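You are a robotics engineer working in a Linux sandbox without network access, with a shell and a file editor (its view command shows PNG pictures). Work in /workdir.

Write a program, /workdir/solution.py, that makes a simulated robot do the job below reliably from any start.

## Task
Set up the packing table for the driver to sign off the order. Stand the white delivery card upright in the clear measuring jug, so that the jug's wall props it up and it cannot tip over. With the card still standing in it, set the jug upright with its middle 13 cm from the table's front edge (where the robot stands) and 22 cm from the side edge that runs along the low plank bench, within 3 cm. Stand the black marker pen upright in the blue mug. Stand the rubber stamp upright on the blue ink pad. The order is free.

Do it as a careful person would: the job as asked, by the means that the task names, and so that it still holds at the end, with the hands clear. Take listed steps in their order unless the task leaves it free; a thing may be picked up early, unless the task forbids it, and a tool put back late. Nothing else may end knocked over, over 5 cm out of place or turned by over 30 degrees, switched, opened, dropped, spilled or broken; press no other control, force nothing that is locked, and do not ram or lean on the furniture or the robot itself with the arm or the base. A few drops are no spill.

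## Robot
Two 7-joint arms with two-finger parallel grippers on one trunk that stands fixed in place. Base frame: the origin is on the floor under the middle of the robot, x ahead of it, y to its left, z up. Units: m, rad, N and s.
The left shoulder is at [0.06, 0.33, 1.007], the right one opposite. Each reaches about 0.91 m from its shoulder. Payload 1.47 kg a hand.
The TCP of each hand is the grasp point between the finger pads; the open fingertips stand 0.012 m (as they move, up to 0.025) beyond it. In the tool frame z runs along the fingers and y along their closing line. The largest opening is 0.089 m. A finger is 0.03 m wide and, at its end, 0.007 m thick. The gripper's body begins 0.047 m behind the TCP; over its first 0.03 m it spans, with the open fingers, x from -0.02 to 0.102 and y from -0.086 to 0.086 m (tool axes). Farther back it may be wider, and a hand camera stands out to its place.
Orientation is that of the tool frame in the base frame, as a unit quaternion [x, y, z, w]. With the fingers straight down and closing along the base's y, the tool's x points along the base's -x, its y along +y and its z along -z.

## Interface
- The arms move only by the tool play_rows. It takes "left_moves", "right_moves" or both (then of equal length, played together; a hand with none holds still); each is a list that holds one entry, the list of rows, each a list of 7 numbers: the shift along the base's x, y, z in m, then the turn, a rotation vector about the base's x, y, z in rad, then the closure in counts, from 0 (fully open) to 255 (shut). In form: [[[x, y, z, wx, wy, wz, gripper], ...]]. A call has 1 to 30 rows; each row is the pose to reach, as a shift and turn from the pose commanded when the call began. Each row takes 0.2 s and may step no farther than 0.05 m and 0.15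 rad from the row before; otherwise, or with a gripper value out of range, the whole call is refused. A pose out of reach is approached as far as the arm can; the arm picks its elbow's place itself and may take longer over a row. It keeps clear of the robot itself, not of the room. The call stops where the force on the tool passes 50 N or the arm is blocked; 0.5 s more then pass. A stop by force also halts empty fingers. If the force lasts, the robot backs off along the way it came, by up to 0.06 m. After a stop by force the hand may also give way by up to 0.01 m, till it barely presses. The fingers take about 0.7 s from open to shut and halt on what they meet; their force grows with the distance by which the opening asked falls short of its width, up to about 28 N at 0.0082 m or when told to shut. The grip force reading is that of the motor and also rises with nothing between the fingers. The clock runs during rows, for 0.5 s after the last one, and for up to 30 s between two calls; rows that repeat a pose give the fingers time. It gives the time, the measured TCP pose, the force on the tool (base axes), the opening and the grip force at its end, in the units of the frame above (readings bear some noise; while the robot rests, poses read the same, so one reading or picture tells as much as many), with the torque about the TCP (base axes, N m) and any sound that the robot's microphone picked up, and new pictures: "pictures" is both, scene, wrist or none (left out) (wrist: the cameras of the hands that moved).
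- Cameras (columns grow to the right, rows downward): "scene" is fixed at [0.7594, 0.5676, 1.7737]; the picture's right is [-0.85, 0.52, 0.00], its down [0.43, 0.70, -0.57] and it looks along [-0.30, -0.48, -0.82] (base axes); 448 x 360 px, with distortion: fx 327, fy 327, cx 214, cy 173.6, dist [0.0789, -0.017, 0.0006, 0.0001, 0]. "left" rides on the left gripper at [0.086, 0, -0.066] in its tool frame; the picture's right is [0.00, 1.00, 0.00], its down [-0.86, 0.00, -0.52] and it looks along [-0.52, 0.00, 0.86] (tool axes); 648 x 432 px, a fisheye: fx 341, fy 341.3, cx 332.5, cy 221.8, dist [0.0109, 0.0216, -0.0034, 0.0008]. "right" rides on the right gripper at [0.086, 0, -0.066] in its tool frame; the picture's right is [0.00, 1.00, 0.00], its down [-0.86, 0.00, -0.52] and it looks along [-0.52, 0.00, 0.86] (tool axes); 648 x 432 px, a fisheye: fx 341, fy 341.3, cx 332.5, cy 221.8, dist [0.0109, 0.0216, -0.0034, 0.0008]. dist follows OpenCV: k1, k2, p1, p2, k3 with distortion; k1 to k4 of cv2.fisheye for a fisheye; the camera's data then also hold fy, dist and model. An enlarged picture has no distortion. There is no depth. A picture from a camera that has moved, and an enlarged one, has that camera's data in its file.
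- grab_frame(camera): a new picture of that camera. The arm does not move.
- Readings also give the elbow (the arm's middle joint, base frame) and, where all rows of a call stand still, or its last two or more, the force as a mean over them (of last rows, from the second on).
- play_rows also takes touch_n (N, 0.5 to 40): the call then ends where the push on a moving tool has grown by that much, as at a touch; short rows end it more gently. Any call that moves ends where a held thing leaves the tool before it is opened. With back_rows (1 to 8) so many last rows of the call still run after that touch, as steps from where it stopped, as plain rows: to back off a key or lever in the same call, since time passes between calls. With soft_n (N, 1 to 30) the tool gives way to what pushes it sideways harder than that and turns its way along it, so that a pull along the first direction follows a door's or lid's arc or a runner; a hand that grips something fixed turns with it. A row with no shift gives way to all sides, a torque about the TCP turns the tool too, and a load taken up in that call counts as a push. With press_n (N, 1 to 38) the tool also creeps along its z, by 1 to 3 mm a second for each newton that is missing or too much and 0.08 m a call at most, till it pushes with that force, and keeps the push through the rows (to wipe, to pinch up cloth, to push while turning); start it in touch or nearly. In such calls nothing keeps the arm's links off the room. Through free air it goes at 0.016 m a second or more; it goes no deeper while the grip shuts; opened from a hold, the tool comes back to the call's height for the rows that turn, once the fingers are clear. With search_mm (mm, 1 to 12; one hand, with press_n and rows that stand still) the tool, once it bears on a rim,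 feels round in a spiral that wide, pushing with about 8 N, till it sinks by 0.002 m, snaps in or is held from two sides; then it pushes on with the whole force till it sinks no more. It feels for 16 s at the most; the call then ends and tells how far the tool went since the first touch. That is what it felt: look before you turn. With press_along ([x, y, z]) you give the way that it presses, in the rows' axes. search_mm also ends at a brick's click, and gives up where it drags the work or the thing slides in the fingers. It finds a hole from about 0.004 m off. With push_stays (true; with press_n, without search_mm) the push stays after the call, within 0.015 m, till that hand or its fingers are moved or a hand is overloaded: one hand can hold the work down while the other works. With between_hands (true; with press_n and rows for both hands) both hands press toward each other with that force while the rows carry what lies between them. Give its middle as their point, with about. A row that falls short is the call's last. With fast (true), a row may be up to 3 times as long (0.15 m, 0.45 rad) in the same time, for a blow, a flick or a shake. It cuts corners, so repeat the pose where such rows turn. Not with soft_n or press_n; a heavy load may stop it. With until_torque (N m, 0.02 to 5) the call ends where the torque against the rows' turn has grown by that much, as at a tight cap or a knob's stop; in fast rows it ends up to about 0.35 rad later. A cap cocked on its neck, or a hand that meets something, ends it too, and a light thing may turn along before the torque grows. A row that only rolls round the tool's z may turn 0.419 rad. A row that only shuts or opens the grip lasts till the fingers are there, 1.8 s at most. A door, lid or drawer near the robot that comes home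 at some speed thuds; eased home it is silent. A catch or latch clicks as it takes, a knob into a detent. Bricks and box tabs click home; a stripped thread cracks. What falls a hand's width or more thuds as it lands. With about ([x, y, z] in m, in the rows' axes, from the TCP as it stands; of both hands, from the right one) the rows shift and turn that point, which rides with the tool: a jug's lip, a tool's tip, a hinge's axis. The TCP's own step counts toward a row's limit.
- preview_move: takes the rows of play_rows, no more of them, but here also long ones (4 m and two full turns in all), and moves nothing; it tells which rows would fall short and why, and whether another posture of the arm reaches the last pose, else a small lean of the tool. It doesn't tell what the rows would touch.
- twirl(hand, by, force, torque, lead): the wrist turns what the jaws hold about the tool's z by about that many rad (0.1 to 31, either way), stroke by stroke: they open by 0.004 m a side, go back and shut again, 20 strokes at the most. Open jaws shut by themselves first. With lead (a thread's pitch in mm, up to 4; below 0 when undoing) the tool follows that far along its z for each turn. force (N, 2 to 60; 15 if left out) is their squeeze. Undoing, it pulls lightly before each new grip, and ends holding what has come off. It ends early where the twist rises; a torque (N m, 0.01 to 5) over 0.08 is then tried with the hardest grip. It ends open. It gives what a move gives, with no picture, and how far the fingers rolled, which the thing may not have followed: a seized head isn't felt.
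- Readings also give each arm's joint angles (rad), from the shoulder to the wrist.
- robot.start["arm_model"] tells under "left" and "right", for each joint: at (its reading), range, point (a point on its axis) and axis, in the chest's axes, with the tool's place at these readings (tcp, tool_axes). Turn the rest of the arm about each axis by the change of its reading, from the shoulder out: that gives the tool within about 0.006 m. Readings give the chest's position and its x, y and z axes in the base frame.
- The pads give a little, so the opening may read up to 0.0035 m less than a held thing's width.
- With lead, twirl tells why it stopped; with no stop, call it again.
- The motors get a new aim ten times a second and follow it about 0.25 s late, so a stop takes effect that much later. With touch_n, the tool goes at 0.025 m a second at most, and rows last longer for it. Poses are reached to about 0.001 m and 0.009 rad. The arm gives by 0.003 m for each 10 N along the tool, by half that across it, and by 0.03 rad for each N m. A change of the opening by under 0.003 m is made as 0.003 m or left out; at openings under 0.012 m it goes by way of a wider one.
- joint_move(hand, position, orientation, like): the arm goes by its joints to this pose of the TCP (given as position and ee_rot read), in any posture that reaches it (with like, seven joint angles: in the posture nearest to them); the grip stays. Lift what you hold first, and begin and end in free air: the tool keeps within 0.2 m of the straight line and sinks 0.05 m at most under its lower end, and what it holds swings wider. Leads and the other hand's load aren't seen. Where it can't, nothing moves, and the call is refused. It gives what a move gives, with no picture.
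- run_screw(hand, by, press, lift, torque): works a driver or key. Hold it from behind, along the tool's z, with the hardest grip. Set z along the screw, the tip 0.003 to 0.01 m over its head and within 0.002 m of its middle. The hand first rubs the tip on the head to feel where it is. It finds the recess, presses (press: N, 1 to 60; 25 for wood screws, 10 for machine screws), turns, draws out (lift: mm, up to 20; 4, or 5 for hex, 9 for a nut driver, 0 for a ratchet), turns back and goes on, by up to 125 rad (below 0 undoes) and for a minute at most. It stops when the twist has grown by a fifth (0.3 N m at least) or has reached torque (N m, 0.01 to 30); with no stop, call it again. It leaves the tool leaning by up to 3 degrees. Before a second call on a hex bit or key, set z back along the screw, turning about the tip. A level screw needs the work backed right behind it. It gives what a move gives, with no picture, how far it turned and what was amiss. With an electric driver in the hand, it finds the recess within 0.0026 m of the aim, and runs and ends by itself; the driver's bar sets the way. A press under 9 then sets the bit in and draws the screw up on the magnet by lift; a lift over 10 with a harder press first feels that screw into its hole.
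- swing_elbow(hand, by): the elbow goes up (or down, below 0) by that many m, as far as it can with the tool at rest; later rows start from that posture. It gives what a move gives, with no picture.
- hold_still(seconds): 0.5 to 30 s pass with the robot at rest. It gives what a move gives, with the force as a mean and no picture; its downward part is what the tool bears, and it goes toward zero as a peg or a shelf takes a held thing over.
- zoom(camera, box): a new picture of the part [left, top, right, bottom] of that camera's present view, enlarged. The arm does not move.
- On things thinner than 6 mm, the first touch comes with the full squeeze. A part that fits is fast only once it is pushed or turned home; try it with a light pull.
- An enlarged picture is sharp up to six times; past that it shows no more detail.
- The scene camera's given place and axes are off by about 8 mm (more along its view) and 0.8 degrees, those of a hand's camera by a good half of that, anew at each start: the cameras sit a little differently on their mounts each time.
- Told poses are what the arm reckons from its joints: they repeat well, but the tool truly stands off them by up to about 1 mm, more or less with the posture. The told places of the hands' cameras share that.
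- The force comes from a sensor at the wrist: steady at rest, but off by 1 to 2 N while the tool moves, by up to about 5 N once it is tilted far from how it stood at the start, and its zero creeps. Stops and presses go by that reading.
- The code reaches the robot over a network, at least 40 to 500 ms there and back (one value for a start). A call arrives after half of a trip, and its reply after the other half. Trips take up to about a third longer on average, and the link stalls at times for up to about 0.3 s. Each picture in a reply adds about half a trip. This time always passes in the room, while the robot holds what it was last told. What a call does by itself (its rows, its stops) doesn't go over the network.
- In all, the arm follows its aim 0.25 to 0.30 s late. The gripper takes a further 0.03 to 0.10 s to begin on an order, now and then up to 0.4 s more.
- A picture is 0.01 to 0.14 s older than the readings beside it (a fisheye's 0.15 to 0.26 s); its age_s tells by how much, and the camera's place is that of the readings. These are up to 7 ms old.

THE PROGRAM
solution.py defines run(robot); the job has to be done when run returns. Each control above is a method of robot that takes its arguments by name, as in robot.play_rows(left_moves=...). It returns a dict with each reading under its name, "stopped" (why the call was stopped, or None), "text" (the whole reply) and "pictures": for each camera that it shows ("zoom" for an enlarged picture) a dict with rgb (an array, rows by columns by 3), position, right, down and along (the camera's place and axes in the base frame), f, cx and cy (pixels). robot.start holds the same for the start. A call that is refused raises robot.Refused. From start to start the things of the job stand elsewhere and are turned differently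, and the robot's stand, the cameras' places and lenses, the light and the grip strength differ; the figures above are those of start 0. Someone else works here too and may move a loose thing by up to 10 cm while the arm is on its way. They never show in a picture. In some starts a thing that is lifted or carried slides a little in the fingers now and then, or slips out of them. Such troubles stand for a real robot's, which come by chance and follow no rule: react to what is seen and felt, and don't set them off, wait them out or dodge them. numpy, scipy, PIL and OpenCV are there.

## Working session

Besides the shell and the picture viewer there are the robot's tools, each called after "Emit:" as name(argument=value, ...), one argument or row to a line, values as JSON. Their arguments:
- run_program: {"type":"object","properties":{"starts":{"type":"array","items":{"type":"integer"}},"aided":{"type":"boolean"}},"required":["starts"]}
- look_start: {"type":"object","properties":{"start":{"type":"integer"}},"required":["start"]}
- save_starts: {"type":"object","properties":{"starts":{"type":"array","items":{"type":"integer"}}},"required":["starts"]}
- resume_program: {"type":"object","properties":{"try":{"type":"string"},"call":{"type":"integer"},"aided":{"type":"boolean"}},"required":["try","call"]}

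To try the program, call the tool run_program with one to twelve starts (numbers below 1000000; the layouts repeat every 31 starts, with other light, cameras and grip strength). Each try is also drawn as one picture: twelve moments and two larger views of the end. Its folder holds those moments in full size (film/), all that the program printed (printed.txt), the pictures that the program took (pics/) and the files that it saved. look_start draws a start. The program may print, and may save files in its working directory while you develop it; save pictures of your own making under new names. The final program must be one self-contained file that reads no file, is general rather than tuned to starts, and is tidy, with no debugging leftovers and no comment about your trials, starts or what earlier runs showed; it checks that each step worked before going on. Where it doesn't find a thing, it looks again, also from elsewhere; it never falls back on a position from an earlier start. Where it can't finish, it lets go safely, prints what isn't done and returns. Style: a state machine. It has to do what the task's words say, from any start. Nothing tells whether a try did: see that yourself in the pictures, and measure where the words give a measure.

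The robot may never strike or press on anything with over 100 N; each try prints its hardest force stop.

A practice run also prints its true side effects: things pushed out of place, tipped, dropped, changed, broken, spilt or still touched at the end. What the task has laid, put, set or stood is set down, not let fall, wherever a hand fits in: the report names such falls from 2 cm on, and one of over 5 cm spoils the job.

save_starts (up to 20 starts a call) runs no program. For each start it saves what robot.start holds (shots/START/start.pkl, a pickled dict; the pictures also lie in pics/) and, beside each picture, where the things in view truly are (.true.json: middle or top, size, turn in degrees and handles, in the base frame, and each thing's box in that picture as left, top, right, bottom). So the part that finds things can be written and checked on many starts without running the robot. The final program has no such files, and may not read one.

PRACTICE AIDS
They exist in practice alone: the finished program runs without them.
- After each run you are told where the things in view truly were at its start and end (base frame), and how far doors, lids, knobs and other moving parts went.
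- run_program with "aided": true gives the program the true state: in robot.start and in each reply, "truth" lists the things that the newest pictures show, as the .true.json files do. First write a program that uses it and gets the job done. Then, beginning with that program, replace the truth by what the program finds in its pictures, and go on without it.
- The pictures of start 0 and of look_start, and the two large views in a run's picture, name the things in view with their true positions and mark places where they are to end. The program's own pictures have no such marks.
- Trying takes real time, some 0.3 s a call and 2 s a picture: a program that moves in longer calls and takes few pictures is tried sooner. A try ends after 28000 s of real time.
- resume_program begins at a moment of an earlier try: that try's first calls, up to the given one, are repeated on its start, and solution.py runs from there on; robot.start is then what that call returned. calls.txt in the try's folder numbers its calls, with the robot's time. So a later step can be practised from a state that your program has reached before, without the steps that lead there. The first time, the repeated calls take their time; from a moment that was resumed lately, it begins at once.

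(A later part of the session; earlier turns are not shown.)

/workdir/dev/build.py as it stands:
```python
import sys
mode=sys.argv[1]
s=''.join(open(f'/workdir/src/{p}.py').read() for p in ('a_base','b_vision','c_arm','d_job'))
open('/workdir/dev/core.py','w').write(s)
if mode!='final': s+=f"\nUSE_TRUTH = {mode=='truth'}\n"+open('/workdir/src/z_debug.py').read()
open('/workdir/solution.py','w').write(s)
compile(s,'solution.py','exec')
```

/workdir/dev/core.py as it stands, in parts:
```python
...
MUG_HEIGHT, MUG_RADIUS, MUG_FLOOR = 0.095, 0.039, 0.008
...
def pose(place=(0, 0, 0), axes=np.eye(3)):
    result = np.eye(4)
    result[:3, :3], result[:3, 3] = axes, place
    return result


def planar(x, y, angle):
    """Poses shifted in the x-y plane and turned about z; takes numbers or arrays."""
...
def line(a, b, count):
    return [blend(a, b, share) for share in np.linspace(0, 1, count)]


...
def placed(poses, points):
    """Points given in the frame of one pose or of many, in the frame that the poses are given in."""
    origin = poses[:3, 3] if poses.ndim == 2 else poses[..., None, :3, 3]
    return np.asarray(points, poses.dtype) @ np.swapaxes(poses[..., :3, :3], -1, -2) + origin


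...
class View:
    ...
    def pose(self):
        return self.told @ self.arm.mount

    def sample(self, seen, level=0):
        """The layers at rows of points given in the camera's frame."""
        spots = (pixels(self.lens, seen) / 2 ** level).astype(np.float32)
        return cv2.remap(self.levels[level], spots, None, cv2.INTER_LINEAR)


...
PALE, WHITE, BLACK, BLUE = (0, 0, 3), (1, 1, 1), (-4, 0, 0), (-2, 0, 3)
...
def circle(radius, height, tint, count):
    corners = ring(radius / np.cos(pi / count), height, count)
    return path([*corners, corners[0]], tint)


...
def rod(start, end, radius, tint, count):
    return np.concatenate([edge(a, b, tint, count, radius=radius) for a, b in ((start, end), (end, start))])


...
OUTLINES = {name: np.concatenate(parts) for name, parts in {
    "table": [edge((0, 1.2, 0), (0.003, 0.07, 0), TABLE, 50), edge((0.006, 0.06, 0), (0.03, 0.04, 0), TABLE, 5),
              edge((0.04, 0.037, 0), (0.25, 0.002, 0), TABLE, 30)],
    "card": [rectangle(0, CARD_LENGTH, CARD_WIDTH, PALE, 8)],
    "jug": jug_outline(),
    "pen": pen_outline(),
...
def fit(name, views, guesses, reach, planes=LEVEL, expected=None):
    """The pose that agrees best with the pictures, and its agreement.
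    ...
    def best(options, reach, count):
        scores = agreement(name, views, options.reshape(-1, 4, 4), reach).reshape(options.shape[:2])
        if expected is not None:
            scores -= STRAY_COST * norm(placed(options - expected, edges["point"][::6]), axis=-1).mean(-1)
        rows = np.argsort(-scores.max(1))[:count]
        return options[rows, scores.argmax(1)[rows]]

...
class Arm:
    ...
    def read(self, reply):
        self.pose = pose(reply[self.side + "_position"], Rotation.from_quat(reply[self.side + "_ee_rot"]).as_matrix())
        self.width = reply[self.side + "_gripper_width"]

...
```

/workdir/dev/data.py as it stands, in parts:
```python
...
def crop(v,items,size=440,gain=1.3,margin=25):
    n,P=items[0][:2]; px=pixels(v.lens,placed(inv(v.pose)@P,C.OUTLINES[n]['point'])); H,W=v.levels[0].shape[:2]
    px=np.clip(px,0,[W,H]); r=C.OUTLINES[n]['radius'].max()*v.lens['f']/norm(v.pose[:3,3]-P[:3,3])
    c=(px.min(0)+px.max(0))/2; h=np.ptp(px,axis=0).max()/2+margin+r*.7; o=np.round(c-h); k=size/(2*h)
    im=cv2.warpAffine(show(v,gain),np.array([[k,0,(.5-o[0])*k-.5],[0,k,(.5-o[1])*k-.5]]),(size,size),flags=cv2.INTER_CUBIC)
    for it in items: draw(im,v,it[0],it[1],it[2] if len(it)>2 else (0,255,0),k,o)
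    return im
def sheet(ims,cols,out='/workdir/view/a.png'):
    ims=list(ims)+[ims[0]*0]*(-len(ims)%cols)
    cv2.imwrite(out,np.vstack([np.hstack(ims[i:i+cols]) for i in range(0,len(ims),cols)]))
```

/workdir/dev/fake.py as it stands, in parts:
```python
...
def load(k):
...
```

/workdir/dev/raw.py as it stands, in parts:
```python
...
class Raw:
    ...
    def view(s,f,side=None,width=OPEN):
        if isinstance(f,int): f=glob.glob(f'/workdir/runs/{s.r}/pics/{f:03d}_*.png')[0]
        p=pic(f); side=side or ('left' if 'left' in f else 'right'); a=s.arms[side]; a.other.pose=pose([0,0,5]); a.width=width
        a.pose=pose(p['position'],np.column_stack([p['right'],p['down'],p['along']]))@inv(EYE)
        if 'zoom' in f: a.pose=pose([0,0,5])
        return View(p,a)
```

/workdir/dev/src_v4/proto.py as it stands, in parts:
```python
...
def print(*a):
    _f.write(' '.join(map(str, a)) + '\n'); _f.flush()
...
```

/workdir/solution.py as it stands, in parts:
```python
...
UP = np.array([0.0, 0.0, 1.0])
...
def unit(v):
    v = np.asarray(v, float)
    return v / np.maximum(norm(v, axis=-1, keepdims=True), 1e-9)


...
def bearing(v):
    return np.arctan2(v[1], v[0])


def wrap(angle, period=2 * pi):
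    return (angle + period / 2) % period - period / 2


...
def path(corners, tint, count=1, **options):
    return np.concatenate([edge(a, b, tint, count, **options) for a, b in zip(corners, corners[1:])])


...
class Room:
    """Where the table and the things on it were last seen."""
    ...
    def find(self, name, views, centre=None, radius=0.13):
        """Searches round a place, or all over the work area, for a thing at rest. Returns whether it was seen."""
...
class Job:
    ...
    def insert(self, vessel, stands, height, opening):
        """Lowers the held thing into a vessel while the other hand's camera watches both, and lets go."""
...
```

```bash
cd /workdir && cat dev/data.py; echo ------; cat dev/raw.py; echo ------; cat /tmp/t7.py; echo ------; cat dev/t_true.py; echo -----; cat dev/t_sw.py; ls runs
```

```text
import json,glob,cv2,numpy as np,os
def pic(f):
    d=json.load(open(f[:-4]+'.json')); d['rgb']=cv2.imread(f)[...,::-1].copy(); return d
def listing(r):
    r=f'/workdir/runs/{r}'; fs=sorted(f for f in glob.glob(r+'/pics/*.png') if not os.path.basename(f).startswith('000_'))
    L=[json.loads(l) for l in open(r+'/views.jsonl')]
    for d,f in zip(L,fs): d['file']=f
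    return L
import core as C
from core import *
np.set_printoptions(precision=4,suppress=True,linewidth=200)
def tpose(T,n):
    t=T[n]; c=np.array(t.get('centre',t.get('top'))); y=radians(t['yaw'])
    if n=='table': return pose(c-[.135,.75,0])
    c=c-dict(jug=.015,mug=.019).get(n,0)*heading(y)
    if n in('jug','mug','stamp'): c[2]=t['foot_top_z'][0]
    return pose(c,turn(UP*y))
class A: pass
class Run:
    def __init__(s,r):
        s.name=r; s.L=listing(r); s.arms={}
        for k in('left','right'): a=s.arms[k]=A(); a.mount=np.eye(4); a.side=k
        s.arms['left'].other=s.arms['right']; s.arms['right'].other=s.arms['left']
        s.table=tpose(s.L[0]['truth'],'table')
        f=f'/workdir/runs/{r}/mount.npy'
        if os.path.exists(f): s.arms['left'].mount,s.arms['right'].mount=np.load(f)
    def start(s):
        V=[]; P={k:pic(f'/workdir/runs/{s.name}/pics/000_{k}.png') for k in s.arms}
        for k,a in s.arms.items():
            p=P[k]; a.width=OPEN; a.pose=pose(p['position'],np.column_stack([p['right'],p['down'],p['along']]))@inv(pose(CAMERA_PLACE,turn([0,-CAMERA_PITCH,0])@turn(UP*pi/2)))
        return [View(P[k],a) for k,a in s.arms.items()]
    def view(s,d):
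        for k,a in s.arms.items():
            x=d['arms'][k]; a.pose=np.array(x['pose']); a.width=x['width']; a.load=x['load']; a.hold=None if x['hold'] is None else np.array(x['hold'])
        return View(pic(d['file']),s.arms[d['side']])
    def where(s,ctx): return [d for d in s.L if d['ctx']==ctx]
    def sweep(s): return [s.view(d) for d in s.L[:6]]
def runs(pat='*'): return sorted((os.path.basename(os.path.dirname(f)) for f in glob.glob(f'/workdir/runs/{pat}/views.jsonl') if os.path.getsize(f)),key=lambda r:(r[:3],int(r.split('start')[1])))
def show(v,gain=1.0):
    im=(np.exp(v.levels[0][...,:3])-10); im=im*gain*(.55+.45*v.levels[0][...,3:]); return np.ascontiguousarray((255*np.clip(im/255,0,1)**.7).astype(np.uint8)[...,::-1])
def draw(im,v,name,P,col=(0,255,0),k=1.0,o=(0,0)):
    E=C.OUTLINES[name]; L=inv(v.pose)@P; pts=placed(L,E['point']); s=unit(np.cross(pts@L[:3,:3],E['along'])); f=(s*E['outward']).sum(1); s=np.where(f[:,None]<0,-s,s)@L[:3,:3].T
    px=(pixels(v.lens,pts+s*E['radius'][:,None])+.5-o)*k-.5
    for p,ok in zip(px,np.abs(f)>=E['corner']):
        if ok and np.abs(p).max()<1e4: cv2.circle(im,tuple((p*16).astype(int)),20,col,-1,cv2.LINE_AA,4)
def crop(v,items,size=440,gain=1.3,margin=25):
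    n,P=items[0][:2]; px=pixels(v.lens,placed(inv(v.pose)@P,C.OUTLINES[n]['point'])); H,W=v.levels[0].shape[:2]
    px=np.clip(px,0,[W,H]); r=C.OUTLINES[n]['radius'].max()*v.lens['f']/norm(v.pose[:3,3]-P[:3,3])
    c=(px.min(0)+px.max(0))/2; h=np.ptp(px,axis=0).max()/2+margin+r*.7; o=np.round(c-h); k=size/(2*h)
    im=cv2.warpAffine(show(v,gain),np.array([[k,0,(.5-o[0])*k-.5],[0,k,(.5-o[1])*k-.5]]),(size,size),flags=cv2.INTER_CUBIC)
    for it in items: draw(im,v,it[0],it[1],it[2] if len(it)>2 else (0,255,0),k,o)
    return im
def sheet(ims,cols,out='/workdir/view/a.png'):
    ims=list(ims)+[ims[0]*0]*(-len(ims)%cols)
    cv2.imwrite(out,np.vstack([np.hstack(ims[i:i+cols]) for i in range(0,len(ims),cols)]))
------
"""loader for unaided runs"""
import sys; sys.path.insert(0,'/workdir/dev')
from data import *
import fake
EYE=pose(CAMERA_PLACE,turn([0,-CAMERA_PITCH,0])@turn(UP*pi/2))
class Raw:
    def __init__(s,r):
        s.r=r; s.W=fake.load(int(r.split('start')[1])%31)[1]; s.table=s.W['table']; s.arms={}
        for k in('left','right'): a=s.arms[k]=A(); a.mount=np.eye(4); a.side=k; a.pose=pose([0,0,5]); a.width=OPEN
        s.arms['left'].other=s.arms['right']; s.arms['right'].other=s.arms['left']
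        s.files=sorted(f for f in glob.glob(f'/workdir/runs/{r}/pics/*.png') if 'scene' not in f)
        f=f'/workdir/runs/{r}/mount.npy'
        if not os.path.exists(f):
            V=[s.view(x) for x in s.files[:8]]; calibrate(V,s.table); calibrate(V,s.table); np.save(f,[s.arms['left'].mount,s.arms['right'].mount])
        s.arms['left'].mount,s.arms['right'].mount=np.load(f)
    def view(s,f,side=None,width=OPEN):
        if isinstance(f,int): f=glob.glob(f'/workdir/runs/{s.r}/pics/{f:03d}_*.png')[0]
        p=pic(f); side=side or ('left' if 'left' in f else 'right'); a=s.arms[side]; a.other.pose=pose([0,0,5]); a.width=width
        a.pose=pose(p['position'],np.column_stack([p['right'],p['down'],p['along']]))@inv(EYE)
        if 'zoom' in f: a.pose=pose([0,0,5])
        return View(p,a)
------
import sys; sys.path.insert(0,'/workdir/dev')
from raw import *
R=Raw('033_start152'); room=Room(); room.table=R.table
_f=C.fit
def spy(*x,**k):
    r=_f(*x,**k); spy.last=r; print('    fit',r[0][:3,3],'up %.1f yaw %.0f s %.2f'%(r[0][2,2],np.degrees(bearing(r[0][:3,0])),r[1])); return r
C.fit=spy
v=R.view(155,'left'); room.find('mug',[v],R.W['mug'][:3,3],.02); P=spy.last[0]; Q,q=_f('mug',[v],[R.W['mug']],.002); print('true',q,Q[:3,3],np.degrees(bearing(Q[:3,0])))
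for reach in (.003,.002,.0012): print(reach,agreement('mug',[v],np.array([P,Q]),reach))
ims=[crop(v,[('mug',Q),('mug',P,(0,0,255))],520,margin=70)]
room.things={'pad':R.W['pad']}; v=R.view(127,'left'); room.find('stamp',[v],R.W['pad'][:3,3],.06); P=spy.last[0]
Q,q=_f('stamp',[v],[R.W['pad']],.003); print('true',q,Q[:3,3])
for reach in (.007,.005,.003,.0012):
    a=agreement('stamp',[v],np.array([P,Q]),reach); H=C.HUES.pop('stamp'); print(reach,a,agreement('stamp',[v],np.array([P,Q]),reach)); C.HUES['stamp']=H
ims.append(crop(v,[('stamp',Q),('stamp',P,(0,0,255))],520)); sheet(ims,2)
------
"""true single-view seek scores and false finds for any thing"""
import sys; sys.path.insert(0,'/workdir/dev')
from t_in import *
n=sys.argv[1]; tr=[]; fp=[]
for r in sum((runs(a) for a in sys.argv[2:]),[]):
    R=load(r); room=Room(); room.table=R.table
    for d in R.L:
        T=d['truth']; c=d['ctx']
        if 'sweep' in c or 'seek' not in c: continue
        P=tpose(T,n)
        if n=='pen' and P[2,3]>.84: continue
        v=R.view(d); p=placed(inv(v.pose),P[:3,3])
        if p[2]<.99*norm(p): continue
        C.fit=spy; room.things={}; room.find(n,[v],P[:3,3]); tr.append(last[1])
        def away(name,views,g,reach,*x):
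            g=np.asarray(g)
            if g.ndim==4: g=g[norm(g[:,0,:2,3]-P[:2,3],axis=1)>.1]
            return spy(name,views,g,reach,*x)
        if n!='pen': C.fit=away; room.things={}; room.find(n,[v],P[:3,3]); fp.append(last[1] if norm(last[0][:2,3]-P[:2,3])>.03 else 0)
print(n,'true',' '.join('%.2f'%x for x in sorted(tr))); print('false',' '.join('%.2f'%x for x in sorted(fp)[-10:]))
-----
"""true scores in sweep and watcher views"""
import sys; sys.path.insert(0,'/workdir/dev')
from t_in import *
o={}
for r in sum((runs(a) for a in sys.argv[1:]),[]):
    R=load(r); room=Room(); room.table=R.table; T=R.L[0]['truth']; V=R.sweep()
    for n in PRISMS:
        room.things={}; room.find(n,V,tpose(T,n)[:3,3],.02); o.setdefault(('sweep',n),[]).append(last[1])
    for d in R.L:
        T=d['truth']; c=d['ctx']
        if 'watch' in c:
            n='mug' if 'pen' in c else 'jug'; room.things={}; room.find(n,[R.view(d)],tpose(T,n)[:3,3],.02); o.setdefault(('watch',n),[]).append(last[1])
        if 'seek' in c and 'sweep' not in c:
            n='mug'; P=tpose(T,n); v=R.view(d); p=placed(inv(v.pose),P[:3,3])
            if p[2]>.99*norm(p) and T['pen']['centre'][2]>.86: room.things={}; room.find(n,[v],P[:3,3],.02); o.setdefault(('with pen',n),[]).append(last[1])
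for k in sorted(o): print(k,' '.join('%.2f'%x for x in sorted(o[k])))
003_start1
004_start1
005_start1
006_start0
006_start2
006_start3
006_start4
006_start5
006_start6
007_start4
008_start2
009_start10
009_start11
009_start12
009_start7
009_start8
009_start9
010_start3
010_start9
011_start13
011_start14
011_start15
011_start16
012_start13
012_start14
013_start14
014_start13
015_start14
016_start14
017_start14
018_start13
019_start17
019_start18
019_start19
019_start20
020_start17
020_start2
020_start20
021_start21
021_start22
021_start23
021_start24
021_start25
021_start26
021_start27
021_start28
022_start28
023_start28
024_start28
025_start28
026_start28
027_start28
028_start124
028_start125
028_start126
028_start127
028_start29
028_start30
029_start128
029_start129
029_start130
029_start131
029_start132
029_start133
030_start134
030_start135
030_start136
030_start137
030_start138
030_start139
030_start140
030_start141
030_start142
030_start143
030_start144
030_start145
031_start138
032_start135
032_start138
032_start140
033_start146
033_start147
033_start148
033_start149
033_start150
033_start151
033_start152
033_start153
033_start154
033_start155
033_start156
033_start157
```

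```bash
cd /workdir && head -c 1500 runs/033_start152/calls.txt; echo; grep -n zoom runs/033_start152/calls.txt | head -5; ls runs/033_start152/pics | head -20; cat runs/033_start152/pics/155_zoom.json; sed -n 1,60p dev/fake.py
```

```text
1 5.8 s play_rows
2 8.5 s play_rows
3 13.9 s play_rows
4 17.5 s play_rows
5 17.9 s grab_frame
6 21.6 s play_rows
7 21.9 s grab_frame
8 25.6 s play_rows
9 26.0 s grab_frame
10 30.5 s play_rows
11 34.5 s play_rows
12 34.9 s grab_frame
13 38.4 s play_rows
14 38.8 s grab_frame
15 42.3 s play_rows
16 42.6 s grab_frame
17 66.2 s play_rows
18 69.4 s play_rows
19 69.8 s zoom
20 74.2 s play_rows
21 77.4 s play_rows
22 79.3 s play_rows
23 79.7 s grab_frame
24 81.9 s play_rows
25 88.9 s play_rows
26 91.2 s play_rows
27 96.3 s play_rows
28 96.7 s zoom
29 99.9 s play_rows
30 103.1 s play_rows
31 105.1 s play_rows
32 105.5 s grab_frame
33 107.7 s play_rows
34 111.7 s play_rows
35 114.0 s play_rows
36 116.9 s play_rows
37 117.2 s zoom
38 123.2 s play_rows
39 127.2 s play_rows
40 130.8 s play_rows
41 132.6 s play_rows
42 135.3 s play_rows
43 137.5 s play_rows
44 144.5 s play_rows
45 151.6 s play_rows
46 153.4 s play_rows
47 158.0 s play_rows
48 158.4 s zoom
49 161.4 s play_rows
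50 164.8 s play_rows
51 165.2 s zoom
52 171.2 s play_rows
53 173.9 s play_rows
54 175.4 s play_rows
55 178.8 s play_rows
56 183.4 s play_rows
57 185.7 s play_rows
58 186.1 s zoom
59 189.7 s play_rows
60 190.1 s zoom
61 196.2 s play_rows
62 196.6 s zoom
63 203.9 s play_rows
64 205.4 s play_rows
65 205.8 s zoom
66 210.3 s play_rows
67 210.7 s zoom
68 215.1 s play_rows
69 218.9 s play_rows
70 219.3 s grab_frame
71 221.4 s play_rows
72 223.5 s play_rows
73 230.6 s play_rows
74 231.7 s play_rows
75 232.1 s grab_frame
76 23
19:19 69.8 s zoom
28:28 96.7 s zoom
37:37 117.2 s zoom
48:48 158.4 s zoom
51:51 165.2 s zoom
000_left.json
000_left.png
000_right.json
000_right.png
000_scene.json
000_scene.png
007_right.json
007_right.png
010_right.json
010_right.png
012_right.json
012_right.png
016_left.json
016_left.png
019_left.json
019_left.png
021_left.json
021_left.png
025_zoom.json
025_zoom.png
{"position": [0.6527, 0.1294, 1.1611], "right": [-0.3148, -0.9492, -0.0033], "down": [-0.941, 0.3117, 0.1314], "along": [-0.1237, 0.0445, -0.9913], "f": 569.0, "cx": 321.4, "cy": 427.7, "age_s": 0.233}"""kinematic stand-in: checks planners on the saved layouts, optionally with random displacement"""
import sys,json,pickle,time,io,contextlib
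sys.path.insert(0,'/workdir/dev')
import core as C
from core import *
N={'delivery card':'card','measuring jug':'jug','marker pen':'pen','mug':'mug','rubber stamp':'stamp','ink pad':'pad','packing table front':'table'}
def truth_pose(T,n):
    t=T[n]; c=np.array(t.get('centre',t.get('top'))); y=radians(t['yaw'])
    if n=='table': return pose(c-[.135,.75,0])
    c=c-dict(jug=.015,mug=.019).get(n,0)*heading(y)
    if n in('jug','mug','stamp'): c[2]=t['foot_top_z'][0]
    return pose(c,turn(UP*y))
def load(k):
    st=pickle.load(open(f'/workdir/shots/{k}/start.pkl','rb')); T={}
    import glob
    for f in glob.glob(f'/workdir/shots/{k}/**/*.true.json',recursive=True):
        d=json.load(open(f)); d=d if isinstance(d,list) else d.get('things',d.get('truth'))
        for t in d:
            n=N.get(t['name'])
            if n and not(n=='pad' and 'centre' in t): T[n]=t
    return st,{n:truth_pose(T,n) for n in T}
import os; LIE=int(os.environ.get('LIE',0))
PATH={}
class R:
    class Refused(Exception): pass
def sim(k,jig=0,seed=0,verbose=False):
    C.View=lambda *a:None; st,W=load(k); rb=R(); rb.start=st; job=Job(rb); out=[]; rng=np.random.default_rng(seed*100+k)
    room=Room(); room.table=W['table']
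    if jig:
        for n in PRISMS:
            if (n!=os.environ['ONLY']) if 'ONLY' in os.environ else rng.random()<.6: continue
            W0=W[n]
            for _ in range(50):
                a=rng.uniform(0,2*pi); P=shifted(W[n],rng.uniform(.5,1)*jig*heading(a)); room.things={m:W[m] for m in PRISMS if m!=n}
                pts=np.vstack([np.array([*e,0])+ring(r,0) for s,t,r,h in PRISMS[n] for e in (s,t)]); pts=placed(P,pts); pts[:,2]=.821
                sp=room.spot(pts)
                if room.things_gap(pts[None])[0]>-.013+.02*0 and min(room.things_gap(np.array([pts]))[0],1)>0.0 and sp[:,0].min()>0.005 and sp[:,0].max()<.3: W[n]=P; out.append('%s%s->%s'%(n,W0[:2,3].round(2),P[:2,3].round(2))); break
    for arm in(job.left,job.right):
        def play(poses,arm=arm,**o):
            poses=list(poses); arm.pose=poses[-1]
            if arm.load in('card','pen'):
                for p in poses: PATH.setdefault(arm.load,[]).append(room.spot((p@arm.hold)[:3,3]))
            if arm.opening==0 and not arm.load: arm.width=np.mean(GRIP_WIDTHS[job.task])
            elif arm.opening: arm.width=arm.opening
            if o.get('press_n'): arm.pressed=True
            return False
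        def lower(d,f=2,arm=arm): arm.pose=shifted(arm.pose,-UP*(.012 if arm.load else .008)); return True
        arm.play,arm.lower,arm.view=play,lower,(lambda *a,**k:None); arm.pressed=False
    def cur(n):
        if job.right.pressed: job.right.pressed=False; W['card']=job.room.things['card']
        return W[n]
    lg=job.let_go
    def let_go(arm,o):
        n=arm.load; lg(arm,o); old=W[n]; W[n]=job.room.things[n]
        if n=='jug' and 'card' in job.done: W['card']=W[n]@inv(old)@W['card']
    job.let_go=let_go
    rm=job.room; C.View=lambda *a:None; C.calibrate=lambda *a:None
    def ft(v): rm.table=W['table'].copy(); return True
    def fd(n,*a): rm.things[n]=cur(n); return True
    def fi(n):
```

```bash
cd /workdir && python3 dev/build.py debug >/dev/null && python3 dev/build.py final >/dev/null && cmp solution.py dev/final_v4.py; cat > dev/t_handle.py <<'EOF'
"""mug handle yaw errors in unaided runs"""
import sys; sys.path.insert(0,'/workdir/dev')
from raw import *
names=[os.path.basename(p) for a in sys.argv[1:] for p in sorted(glob.glob('/workdir/runs/'+a))]
tot={}
for r in names:
    R=Raw(r); room=Room(); room.table=R.table; M=R.W['mug']; out=[]
    def err(V,c):
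        room.things={}
        if not room.find('mug',V,M[:3,3],.02): return None
        F=room.things['mug']
        if norm(F[:2,3]-M[:2,3])>.012: return None
        e=abs(np.degrees(wrap(bearing(F[:3,0])-bearing(M[:3,0])))); tot.setdefault(c,[]).append(e); return e
    out.append('sweep %s'%(lambda e:'-' if e is None else '%.0f'%e)(err([R.view(x) for x in R.files[2:8]],'sweep')))
    for f in R.files[8:]:
        if 'zoom' not in f: continue
        d=json.load(open(f[:-4]+'.json')); ray=M[:3,3]+.06*UP-d['position']
        if unit(ray)@d['along']<.965: continue
        c='top' if -unit(ray)[2]>.93 else 'slant'
        e=err([R.view(f,'left' if d['position'][1]>.0 else 'right')],c)
        out.append('%s%s:%s'%(c[0],os.path.basename(f)[:3],'-' if e is None else '%.0f'%e))
    print(r,' '.join(out),flush=True)
for c in tot: print(c,len(tot[c]),'over 20 deg:',sum(e>20 for e in tot[c]))
EOF
export OMP_NUM_THREADS=1; (timeout 560 python3 dev/t_handle.py '033*' '029*' > /tmp/h1.txt &) ; timeout 560 python3 dev/t_handle.py '030*' '028*' > /tmp/h2.txt; sleep 5; cat /tmp/h1.txt /tmp/h2.txt
```

```text
033_start146 sweep 1 t149:0 s165:43 s169:- t177:0 s179:4 s181:7 s185:9 t205:0 s208:4 s210:7 s213:8
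033_start147 sweep 2 t129:0 s143:5 s146:5 t154:0 s157:92 s159:4 s162:98 t184:0 s186:93 s188:4 s191:98
033_start148 sweep 1 t133:0 s147:- s150:- t158:1 s160:2 s163:148 s166:6 t187:1 s189:2 s191:148 s195:8
033_start149 sweep 5 t132:0 s148:- s151:- t159:0 s162:3 s164:34 s167:8 t188:0 s191:4 s193:33 s196:8
033_start150 sweep 2 t140:1 s152:- s156:- t164:1 s166:4 s168:21 s172:6 t193:1 s195:5 s197:21 s200:6
033_start151 sweep 2 t132:0 s146:- s149:- t157:0 s159:2 s161:10 s165:7 t186:0 s188:2 s190:9 s194:7
033_start152 sweep 0 t155:160 s169:113 s172:153 t180:6 s182:10 s185:152 s188:11 t224:6 s226:10 s228:152 s232:11
033_start153 sweep 159 t127:0 s141:1 s144:8 t152:0 s155:4 s157:3 s160:79 t182:0 s184:5 s186:4 s189:79
033_start154 sweep 0 t151:0 s167:4 s170:5 t178:0 s180:3 s182:7 s186:1 t206:0 s209:2 s211:5 s214:0
033_start155 sweep 1 t122:0 s135:2 s138:3 t146:0 s148:2 s151:2 s154:3 t175:0 s177:2 s180:2 s183:3
033_start156 sweep 1 t118:0 s132:129 s135:129 t144:1 s146:3 s148:108 s152:4 t173:0 s175:3 s177:108 s181:4
033_start157 sweep 2 t141:0 s155:14 s158:- t166:1 s168:4 s170:5 s174:5 t194:0 s197:4 s199:4 s202:5
029_start128 sweep 0 t139:1 s153:- s156:- t164:0 s166:4 s168:162 s172:4 t203:1 s205:4 s207:161 s210:4
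029_start129 sweep 2 t138:0 s152:103 s155:107 t163:0 s165:4 s168:100 s171:8 t198:0 s200:4 s202:100 s205:8
029_start130 sweep 2 t137:1 s151:40 s154:34 t162:1 s164:4 s166:4 s170:5 t196:1 s198:4 s201:3 s204:5
029_start131 sweep 6 t136:0 s151:23 s155:23 t163:1 s165:3 s167:20 s171:25 t197:1 s199:25 s201:19 s205:25
029_start132 sweep 1 t136:0 s149:- s153:- t161:1 s163:2 s165:2 s169:7 t196:1 s198:2 s200:2 s203:7
029_start133 sweep 5 t138:0 s151:26 s154:26 t162:1 s164:19 s166:19 s170:7 t196:1 s198:4 s201:19 s204:25
sweep 18 over 20 deg: 1
top 54 over 20 deg: 1
slant 130 over 20 deg: 37
030_start134 sweep 0 t137:0 s150:8 s153:8 t161:0 s163:3 s166:0 s169:1 t196:0 s198:3 s200:0 s204:1
030_start135 sweep 157 t170:1 s183:3 s186:4 t194:0 s196:5 s199:2 s202:103 t228:0 s230:5 s233:2 s236:103
030_start136 sweep 0 t158:1 s174:47 s177:33 t185:1 s187:9 s189:38 s193:6 t219:0 s221:9 s223:38 s226:6
030_start137 sweep 1 t135:1 s149:- s153:- t161:1 s163:3 s165:82 s169:7 s190:162 t195:1 s198:4 s200:82 s203:7
030_start138 sweep 2 t169:1 s181:54 s185:8 t192:1 s195:2 s197:7 s200:6 t435:1 s437:2 s439:7 s442:6
030_start139 sweep 0 t172:0 s185:6 s188:6 t196:1 s198:3 s200:7 s203:2 t230:1 s232:4 s234:7 s237:2
030_start140 sweep 153 t237:1 s250:- s254:- t261:0 s263:3 s266:2 s269:141 t332:0 s334:3 s336:2 s339:141
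030_start141 sweep 162 t136:0 s150:4 s153:5 t161:0 s163:- s165:3 s169:6 t196:0 s198:- s200:3 s203:6
030_start142 sweep 111 t146:0 s161:24 s164:24 t172:1 s174:4 s177:5 s180:24 t206:0 s209:4 s211:6 s214:23
030_start143 sweep 4 t149:0 s164:9 s167:9 t175:0 s177:19 s179:5 s183:1 t209:0 s211:35 s213:5 s217:1
030_start144 sweep 2 t139:0 s154:- s157:- t165:0 s167:52 s169:2 s173:4 t203:0 s206:52 s208:2 s211:4
030_start145 sweep 3 t126:0 t136:0 s150:26 s153:26 t161:0 s164:4 s166:18 s169:6 t196:0 s198:4 s201:19 s204:6
028_start124 sweep 0 t129:0 s142:0 s145:0 t153:0 s156:2 s158:2 s161:3 t188:0 s190:1 s193:2 s196:3
028_start125 sweep 3 t125:1 t135:1 s147:22 s150:22 t158:0 s161:3 s163:106 s166:5 t193:1 s195:3 s198:106 s201:4
028_start126 sweep 157 t138:0 s152:6 s155:5 t163:0 s166:4 s168:4 s171:3 t198:0 s200:4 s203:3 s206:3
028_start127 sweep 1 t160:0 s174:9 s177:8 t185:1 s187:1 s189:45 s193:36 t219:1 s221:1 s223:45 s227:36
028_start29 sweep 159 t148:1 s162:5 s165:5 t173:1 s175:6 s177:2 s181:6 t208:1 s210:5 s213:2 s216:7
028_start30 sweep 0 t139:1 s156:5 s159:6 t167:1 s169:3 s171:8 s175:2 t201:0 s203:2 s206:7 s209:2
sweep 18 over 20 deg: 6
top 56 over 20 deg: 0
slant 137 over 20 deg: 29
```

```bash
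cd /workdir && cat > /tmp/t8.py <<'EOF'
import sys; sys.path.insert(0,'/workdir/dev')
from raw import *
ims=[]
for r,ns in (('033_start152',[155]),('033_start153',None),('030_start135',None),('030_start142',None)):
    R=Raw(r); M=R.W['mug']; room=Room(); room.table=R.table
    V=[R.view(n,'left') for n in ns] if ns else [R.view(x) for x in R.files[2:8]]
    room.find('mug',V,M[:3,3],.02); F=room.things['mug']
    for v in V:
        p=placed(inv(v.pose),M[:3,3])
        if p[2]>.72*norm(p): ims.append(crop(v,[('mug',M),('mug',F,(0,0,255))],330,margin=30))
sheet(ims,4)
EOF
OMP_NUM_THREADS=1 python3 /tmp/t8.py
```

```text
(no output)
```

View /workdir/view/a.png

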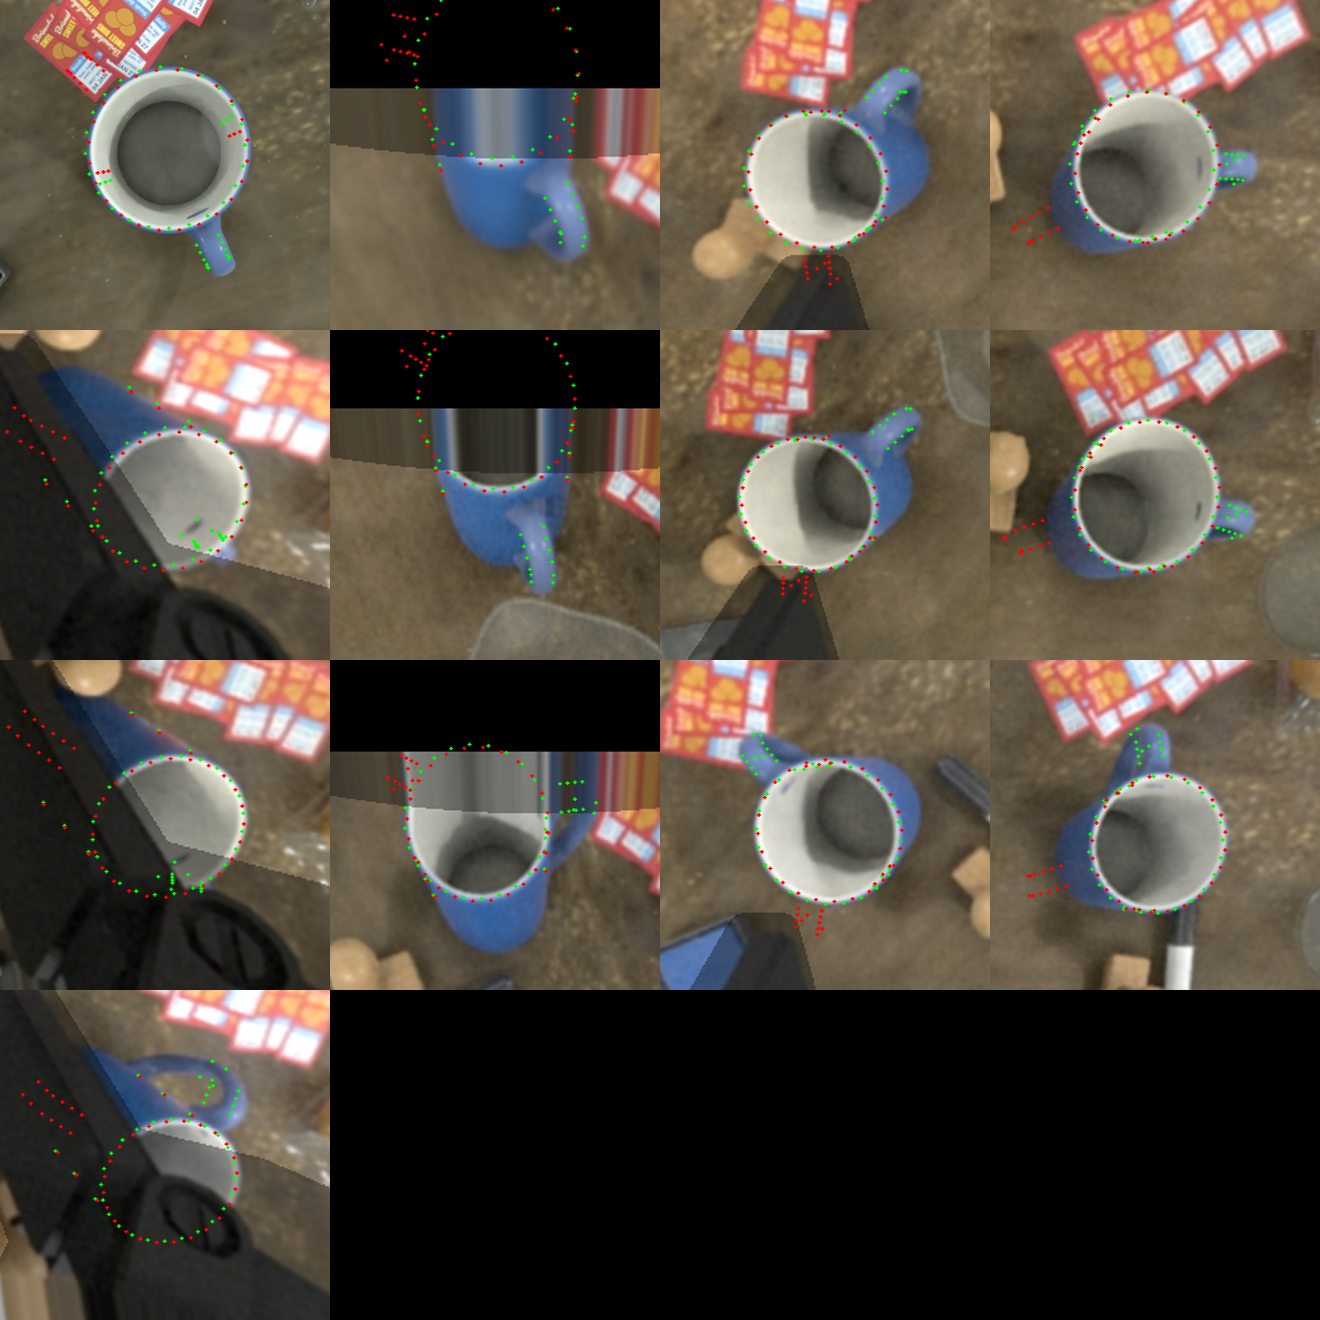

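```bash
cd /workdir && cat > /tmp/t9.py <<'EOF'
import sys; sys.path.insert(0,'/workdir/dev')
from raw import *
# rectify the handle's plane in views that see it from the side
ims=[]
for r in ['033_start146','033_start154','033_start155','030_start134','030_start139','028_start124','028_start30','033_start151']:
    R=Raw(r); M=R.W['mug']; best=[]
    for f in R.files[8:]:
        if 'zoom' not in f: continue
        d=json.load(open(f[:-4]+'.json')); ray=unit(M[:3,3]+.06*UP-d['position'])
        if ray@d['along']<.965: continue
        best.append((abs(ray@M[:3,1]),f,d['position'][1]))
    s,f,y=max(best); v=R.view(f,'left' if y>0 else 'right'); room=Room(); room.table=R.table; room.find('mug',[v],M[:3,3],.02)
    P=pose(room.things['mug'][:3,3],M[:3,:3]); x,z=np.meshgrid(np.arange(0.02,.1,.00025),np.arange(.11,0,-.00025))
    L=v.sample(placed(inv(v.pose)@P,np.dstack([x,0*x,z]))); im=np.ascontiguousarray((255*np.clip((np.exp(L[...,:3])-10)/255*1.3,0,1)**.7).astype(np.uint8)[...,::-1])
    for k in range(0,320,40): cv2.line(im,(k,0),(k,440),(0,255,0),1) if 0 else [cv2.circle(im,(k,j),1,(0,255,0),-1) for j in range(0,440,40)]
    cv2.putText(im,'%.2f'%s,(5,20),0,.6,(0,255,255),2); ims.append(im)
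sheet(ims,4)
EOF
OMP_NUM_THREADS=1 python3 /tmp/t9.py
```

```text
(no output)
```

View /workdir/view/a.png

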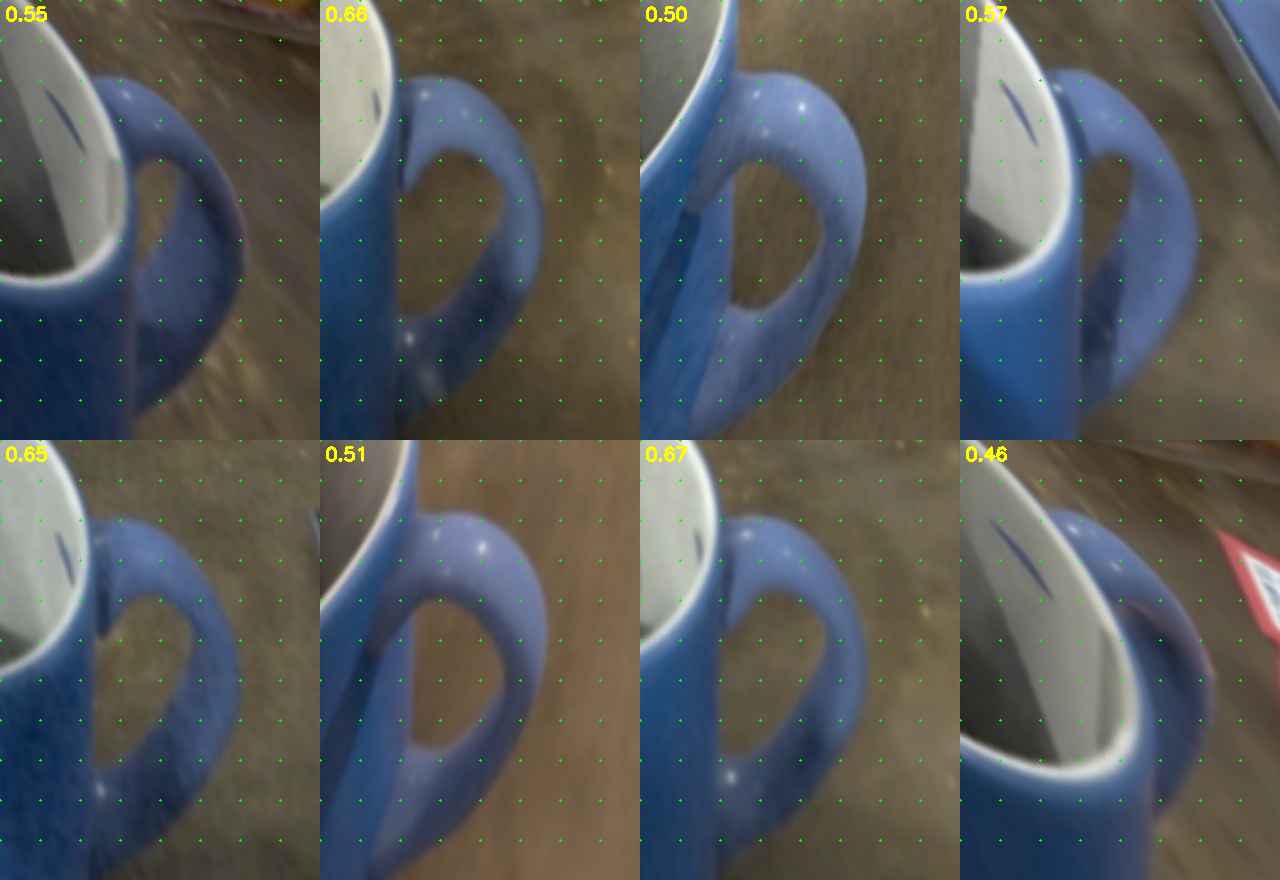

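```bash
cd /workdir && cat > dev/t_handle2.py <<'EOF'
"""mug handle models"""
import sys; sys.path.insert(0,'/workdir/dev')
from raw import *
def model(angles,rho,count,tint=BLUE,c=(.048,.052),ab=(.022,.03)):
    a=radians(angles); H=np.column_stack([c[0]+ab[0]*np.cos(a),0*a,c[1]+ab[1]*np.sin(a)])
    return np.concatenate([circle(MUG_RADIUS - 0.0003, MUG_HEIGHT, WHITE, 24), rod(0.015 * UP, 0.085 * UP, MUG_RADIUS, BLUE, 3)]+[rod(p,q,rho,tint,count) for p,q in zip(H,H[1:])])
VAR={'old':C.OUTLINES['mug'],
 'a':model([85,55,25,-5,-35],.006,2),
 'b':model([85,55,25,-5,-35],.0055,2,(-5,0,5)),
 'c':model([85,55,25,-5,-35],.0055,2,(-2,-2,4)),
 'd':model([85,60,35,10,-15,-40,-65],.0055,1,(-4,0,5)),
 'e':model([90,60,30,0],.006,2,(-4,0,5)),
}
names=[os.path.basename(p) for a in sys.argv[1:] for p in sorted(glob.glob('/workdir/runs/'+a))]
tot={}
for r in names:
    R=Raw(r); room=Room(); room.table=R.table; M=R.W['mug']
    def err(V,c):
        room.things={}; C.OUTLINES['mug']=VAR['old']
        if not room.find('mug',V,M[:3,3],.01): return
        F=room.things['mug']
        if norm(F[:2,3]-M[:2,3])>.012: return
        for k in VAR:
            C.OUTLINES['mug']=VAR[k]; G,s=fit('mug',V,F@planar(0,0,radians(range(0,360,6))),.003)
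            tot.setdefault((c,k),[]).append((abs(np.degrees(wrap(bearing(G[:3,0])-bearing(M[:3,0])))),s))
    err([R.view(x) for x in R.files[2:8]],'sweep'); n=0
    for f in R.files[8:]:
        if 'zoom' not in f: continue
        d=json.load(open(f[:-4]+'.json')); ray=M[:3,3]+.06*UP-d['position']
        if unit(ray)@d['along']<.965: continue
        c='top' if -unit(ray)[2]>.93 else 'slant'; n+=1
        if n<8: err([R.view(f,'left' if d['position'][1]>.0 else 'right')],c)
for c in sorted(tot):
    e,s=np.array(tot[c]).T; print(c,len(e),'over 20:',(e>20).sum(),'over 45:',(e>45).sum(),'score min %.2f med %.2f'%(s.min(),np.median(s)))
EOF
export OMP_NUM_THREADS=1; (timeout 570 python3 dev/t_handle2.py '033*' '029*' > /tmp/h1.txt &) ; timeout 570 python3 dev/t_handle2.py '030*' '028*' > /tmp/h2.txt; sleep 8; paste /tmp/h1.txt /tmp/h2.txt
```

```text
('slant', 'a') 75 over 20: 17 over 45: 6 score min 0.52 med 0.69	('slant', 'a') 82 over 20: 17 over 45: 4 score min 0.57 med 0.72
('slant', 'b') 75 over 20: 18 over 45: 7 score min 0.57 med 0.71	('slant', 'b') 82 over 20: 14 over 45: 5 score min 0.58 med 0.74
('slant', 'c') 75 over 20: 17 over 45: 5 score min 0.53 med 0.69	('slant', 'c') 82 over 20: 12 over 45: 5 score min 0.59 med 0.72
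('slant', 'd') 75 over 20: 16 over 45: 6 score min 0.54 med 0.73	('slant', 'd') 82 over 20: 19 over 45: 8 score min 0.61 med 0.77
('slant', 'e') 75 over 20: 17 over 45: 10 score min 0.56 med 0.76	('slant', 'e') 82 over 20: 14 over 45: 5 score min 0.62 med 0.78
('slant', 'old') 75 over 20: 23 over 45: 14 score min 0.56 med 0.73	('slant', 'old') 82 over 20: 19 over 45: 8 score min 0.61 med 0.74
('sweep', 'a') 18 over 20: 1 over 45: 1 score min 0.65 med 0.73	('sweep', 'a') 18 over 20: 3 over 45: 3 score min 0.64 med 0.72
('sweep', 'b') 18 over 20: 1 over 45: 1 score min 0.65 med 0.76	('sweep', 'b') 18 over 20: 5 over 45: 5 score min 0.65 med 0.75
('sweep', 'c') 18 over 20: 2 over 45: 2 score min 0.63 med 0.73	('sweep', 'c') 18 over 20: 5 over 45: 5 score min 0.64 med 0.72
('sweep', 'd') 18 over 20: 1 over 45: 1 score min 0.65 med 0.77	('sweep', 'd') 18 over 20: 5 over 45: 5 score min 0.67 med 0.77
('sweep', 'e') 18 over 20: 2 over 45: 2 score min 0.68 med 0.78	('sweep', 'e') 18 over 20: 4 over 45: 4 score min 0.69 med 0.76
('sweep', 'old') 18 over 20: 1 over 45: 1 score min 0.64 med 0.70	('sweep', 'old') 18 over 20: 6 over 45: 6 score min 0.64 med 0.71
('top', 'a') 36 over 20: 4 over 45: 4 score min 0.67 med 0.75	('top', 'a') 38 over 20: 1 over 45: 1 score min 0.65 med 0.74
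('top', 'b') 36 over 20: 5 over 45: 5 score min 0.60 med 0.71	('top', 'b') 38 over 20: 4 over 45: 4 score min 0.63 med 0.70
('top', 'c') 36 over 20: 6 over 45: 6 score min 0.61 med 0.67	('top', 'c') 38 over 20: 4 over 45: 4 score min 0.61 med 0.67
('top', 'd') 36 over 20: 5 over 45: 5 score min 0.61 med 0.70	('top', 'd') 38 over 20: 2 over 45: 2 score min 0.63 med 0.70
('top', 'e') 36 over 20: 1 over 45: 1 score min 0.70 med 0.80	('top', 'e') 38 over 20: 0 over 45: 0 score min 0.69 med 0.80
('top', 'old') 36 over 20: 1 over 45: 1 score min 0.71 med 0.81	('top', 'old') 38 over 20: 0 over 45: 0 score min 0.73 med 0.80
```

```bash
cd /workdir && python3 - <<'EOF'
s=open('dev/t_handle2.py').read()
a=s.index("VAR={"); b=s.index("names=")
s=s[:a]+'''def solid(angles,tint,c=(.048,.052),ab=(.022,.03)):
    a=radians(angles); H=np.column_stack([c[0]+ab[0]*np.cos(a),0*a,c[1]+ab[1]*np.sin(a)])
    return path(H,tint,2,outward=(0,1,0),profile=(0,1,0))
O=C.OUTLINES['mug']; E=model([90,60,30,0],.006,2,(-4,0,5)); E1=model([90,60,30,0],.006,1,(-4,0,5)); N=O[:30]
VAR={'old':O,
 'a':np.concatenate([O,solid([90,60,30,0,-30],(-3,0,3))]),
 'b':np.concatenate([E,solid([90,60,30,0],(-3,0,3))]),
 'c':np.concatenate([E1,solid([90,60,30,0],(-3,0,3))]),
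 'd':np.concatenate([N,solid([90,60,30,0],(-3,0,3))]),
 'e':np.concatenate([E,solid([90,60,30,0],(-2,0,2))]),
}
'''+s[b:]
open('dev/t_handle2.py','w').write(s)
EOF
export OMP_NUM_THREADS=1; (timeout 570 python3 dev/t_handle2.py '033*' '029*' > /tmp/h1.txt &) ; timeout 570 python3 dev/t_handle2.py '030*' '028*' > /tmp/h2.txt; sleep 8; paste /tmp/h1.txt /tmp/h2.txt
```

```text
('slant', 'a') 75 over 20: 12 over 45: 9 score min 0.53 med 0.71	('slant', 'a') 82 over 20: 11 over 45: 5 score min 0.50 med 0.73
('slant', 'b') 75 over 20: 15 over 45: 11 score min 0.60 med 0.77	('slant', 'b') 82 over 20: 12 over 45: 7 score min 0.58 med 0.79
('slant', 'c') 75 over 20: 16 over 45: 15 score min 0.59 med 0.79	('slant', 'c') 82 over 20: 16 over 45: 13 score min 0.59 med 0.81
('slant', 'd') 75 over 20: 23 over 45: 21 score min 0.59 med 0.84	('slant', 'd') 82 over 20: 32 over 45: 30 score min 0.64 med 0.85
('slant', 'e') 75 over 20: 16 over 45: 12 score min 0.58 med 0.75	('slant', 'e') 82 over 20: 13 over 45: 8 score min 0.57 med 0.78
('slant', 'old') 75 over 20: 23 over 45: 14 score min 0.56 med 0.73	('slant', 'old') 82 over 20: 19 over 45: 8 score min 0.61 med 0.74
('sweep', 'a') 18 over 20: 0 over 45: 0 score min 0.65 med 0.72	('sweep', 'a') 18 over 20: 0 over 45: 0 score min 0.65 med 0.74
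('sweep', 'b') 18 over 20: 0 over 45: 0 score min 0.68 med 0.79	('sweep', 'b') 18 over 20: 0 over 45: 0 score min 0.65 med 0.78
('sweep', 'c') 18 over 20: 0 over 45: 0 score min 0.70 med 0.79	('sweep', 'c') 18 over 20: 0 over 45: 0 score min 0.71 med 0.79
('sweep', 'd') 18 over 20: 0 over 45: 0 score min 0.73 med 0.80	('sweep', 'd') 18 over 20: 0 over 45: 0 score min 0.77 med 0.81
('sweep', 'e') 18 over 20: 1 over 45: 1 score min 0.66 med 0.77	('sweep', 'e') 18 over 20: 1 over 45: 1 score min 0.62 med 0.76
('sweep', 'old') 18 over 20: 1 over 45: 1 score min 0.64 med 0.70	('sweep', 'old') 18 over 20: 6 over 45: 6 score min 0.64 med 0.71
('top', 'a') 36 over 20: 0 over 45: 0 score min 0.75 med 0.83	('top', 'a') 38 over 20: 0 over 45: 0 score min 0.76 med 0.82
('top', 'b') 36 over 20: 0 over 45: 0 score min 0.74 med 0.81	('top', 'b') 38 over 20: 0 over 45: 0 score min 0.72 med 0.81
('top', 'c') 36 over 20: 0 over 45: 0 score min 0.72 med 0.80	('top', 'c') 38 over 20: 0 over 45: 0 score min 0.71 med 0.80
('top', 'd') 36 over 20: 0 over 45: 0 score min 0.71 med 0.78	('top', 'd') 38 over 20: 0 over 45: 0 score min 0.71 med 0.78
('top', 'e') 36 over 20: 0 over 45: 0 score min 0.72 med 0.80	('top', 'e') 38 over 20: 0 over 45: 0 score min 0.70 med 0.80
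('top', 'old') 36 over 20: 1 over 45: 1 score min 0.71 med 0.81	('top', 'old') 38 over 20: 0 over 45: 0 score min 0.73 med 0.80
```

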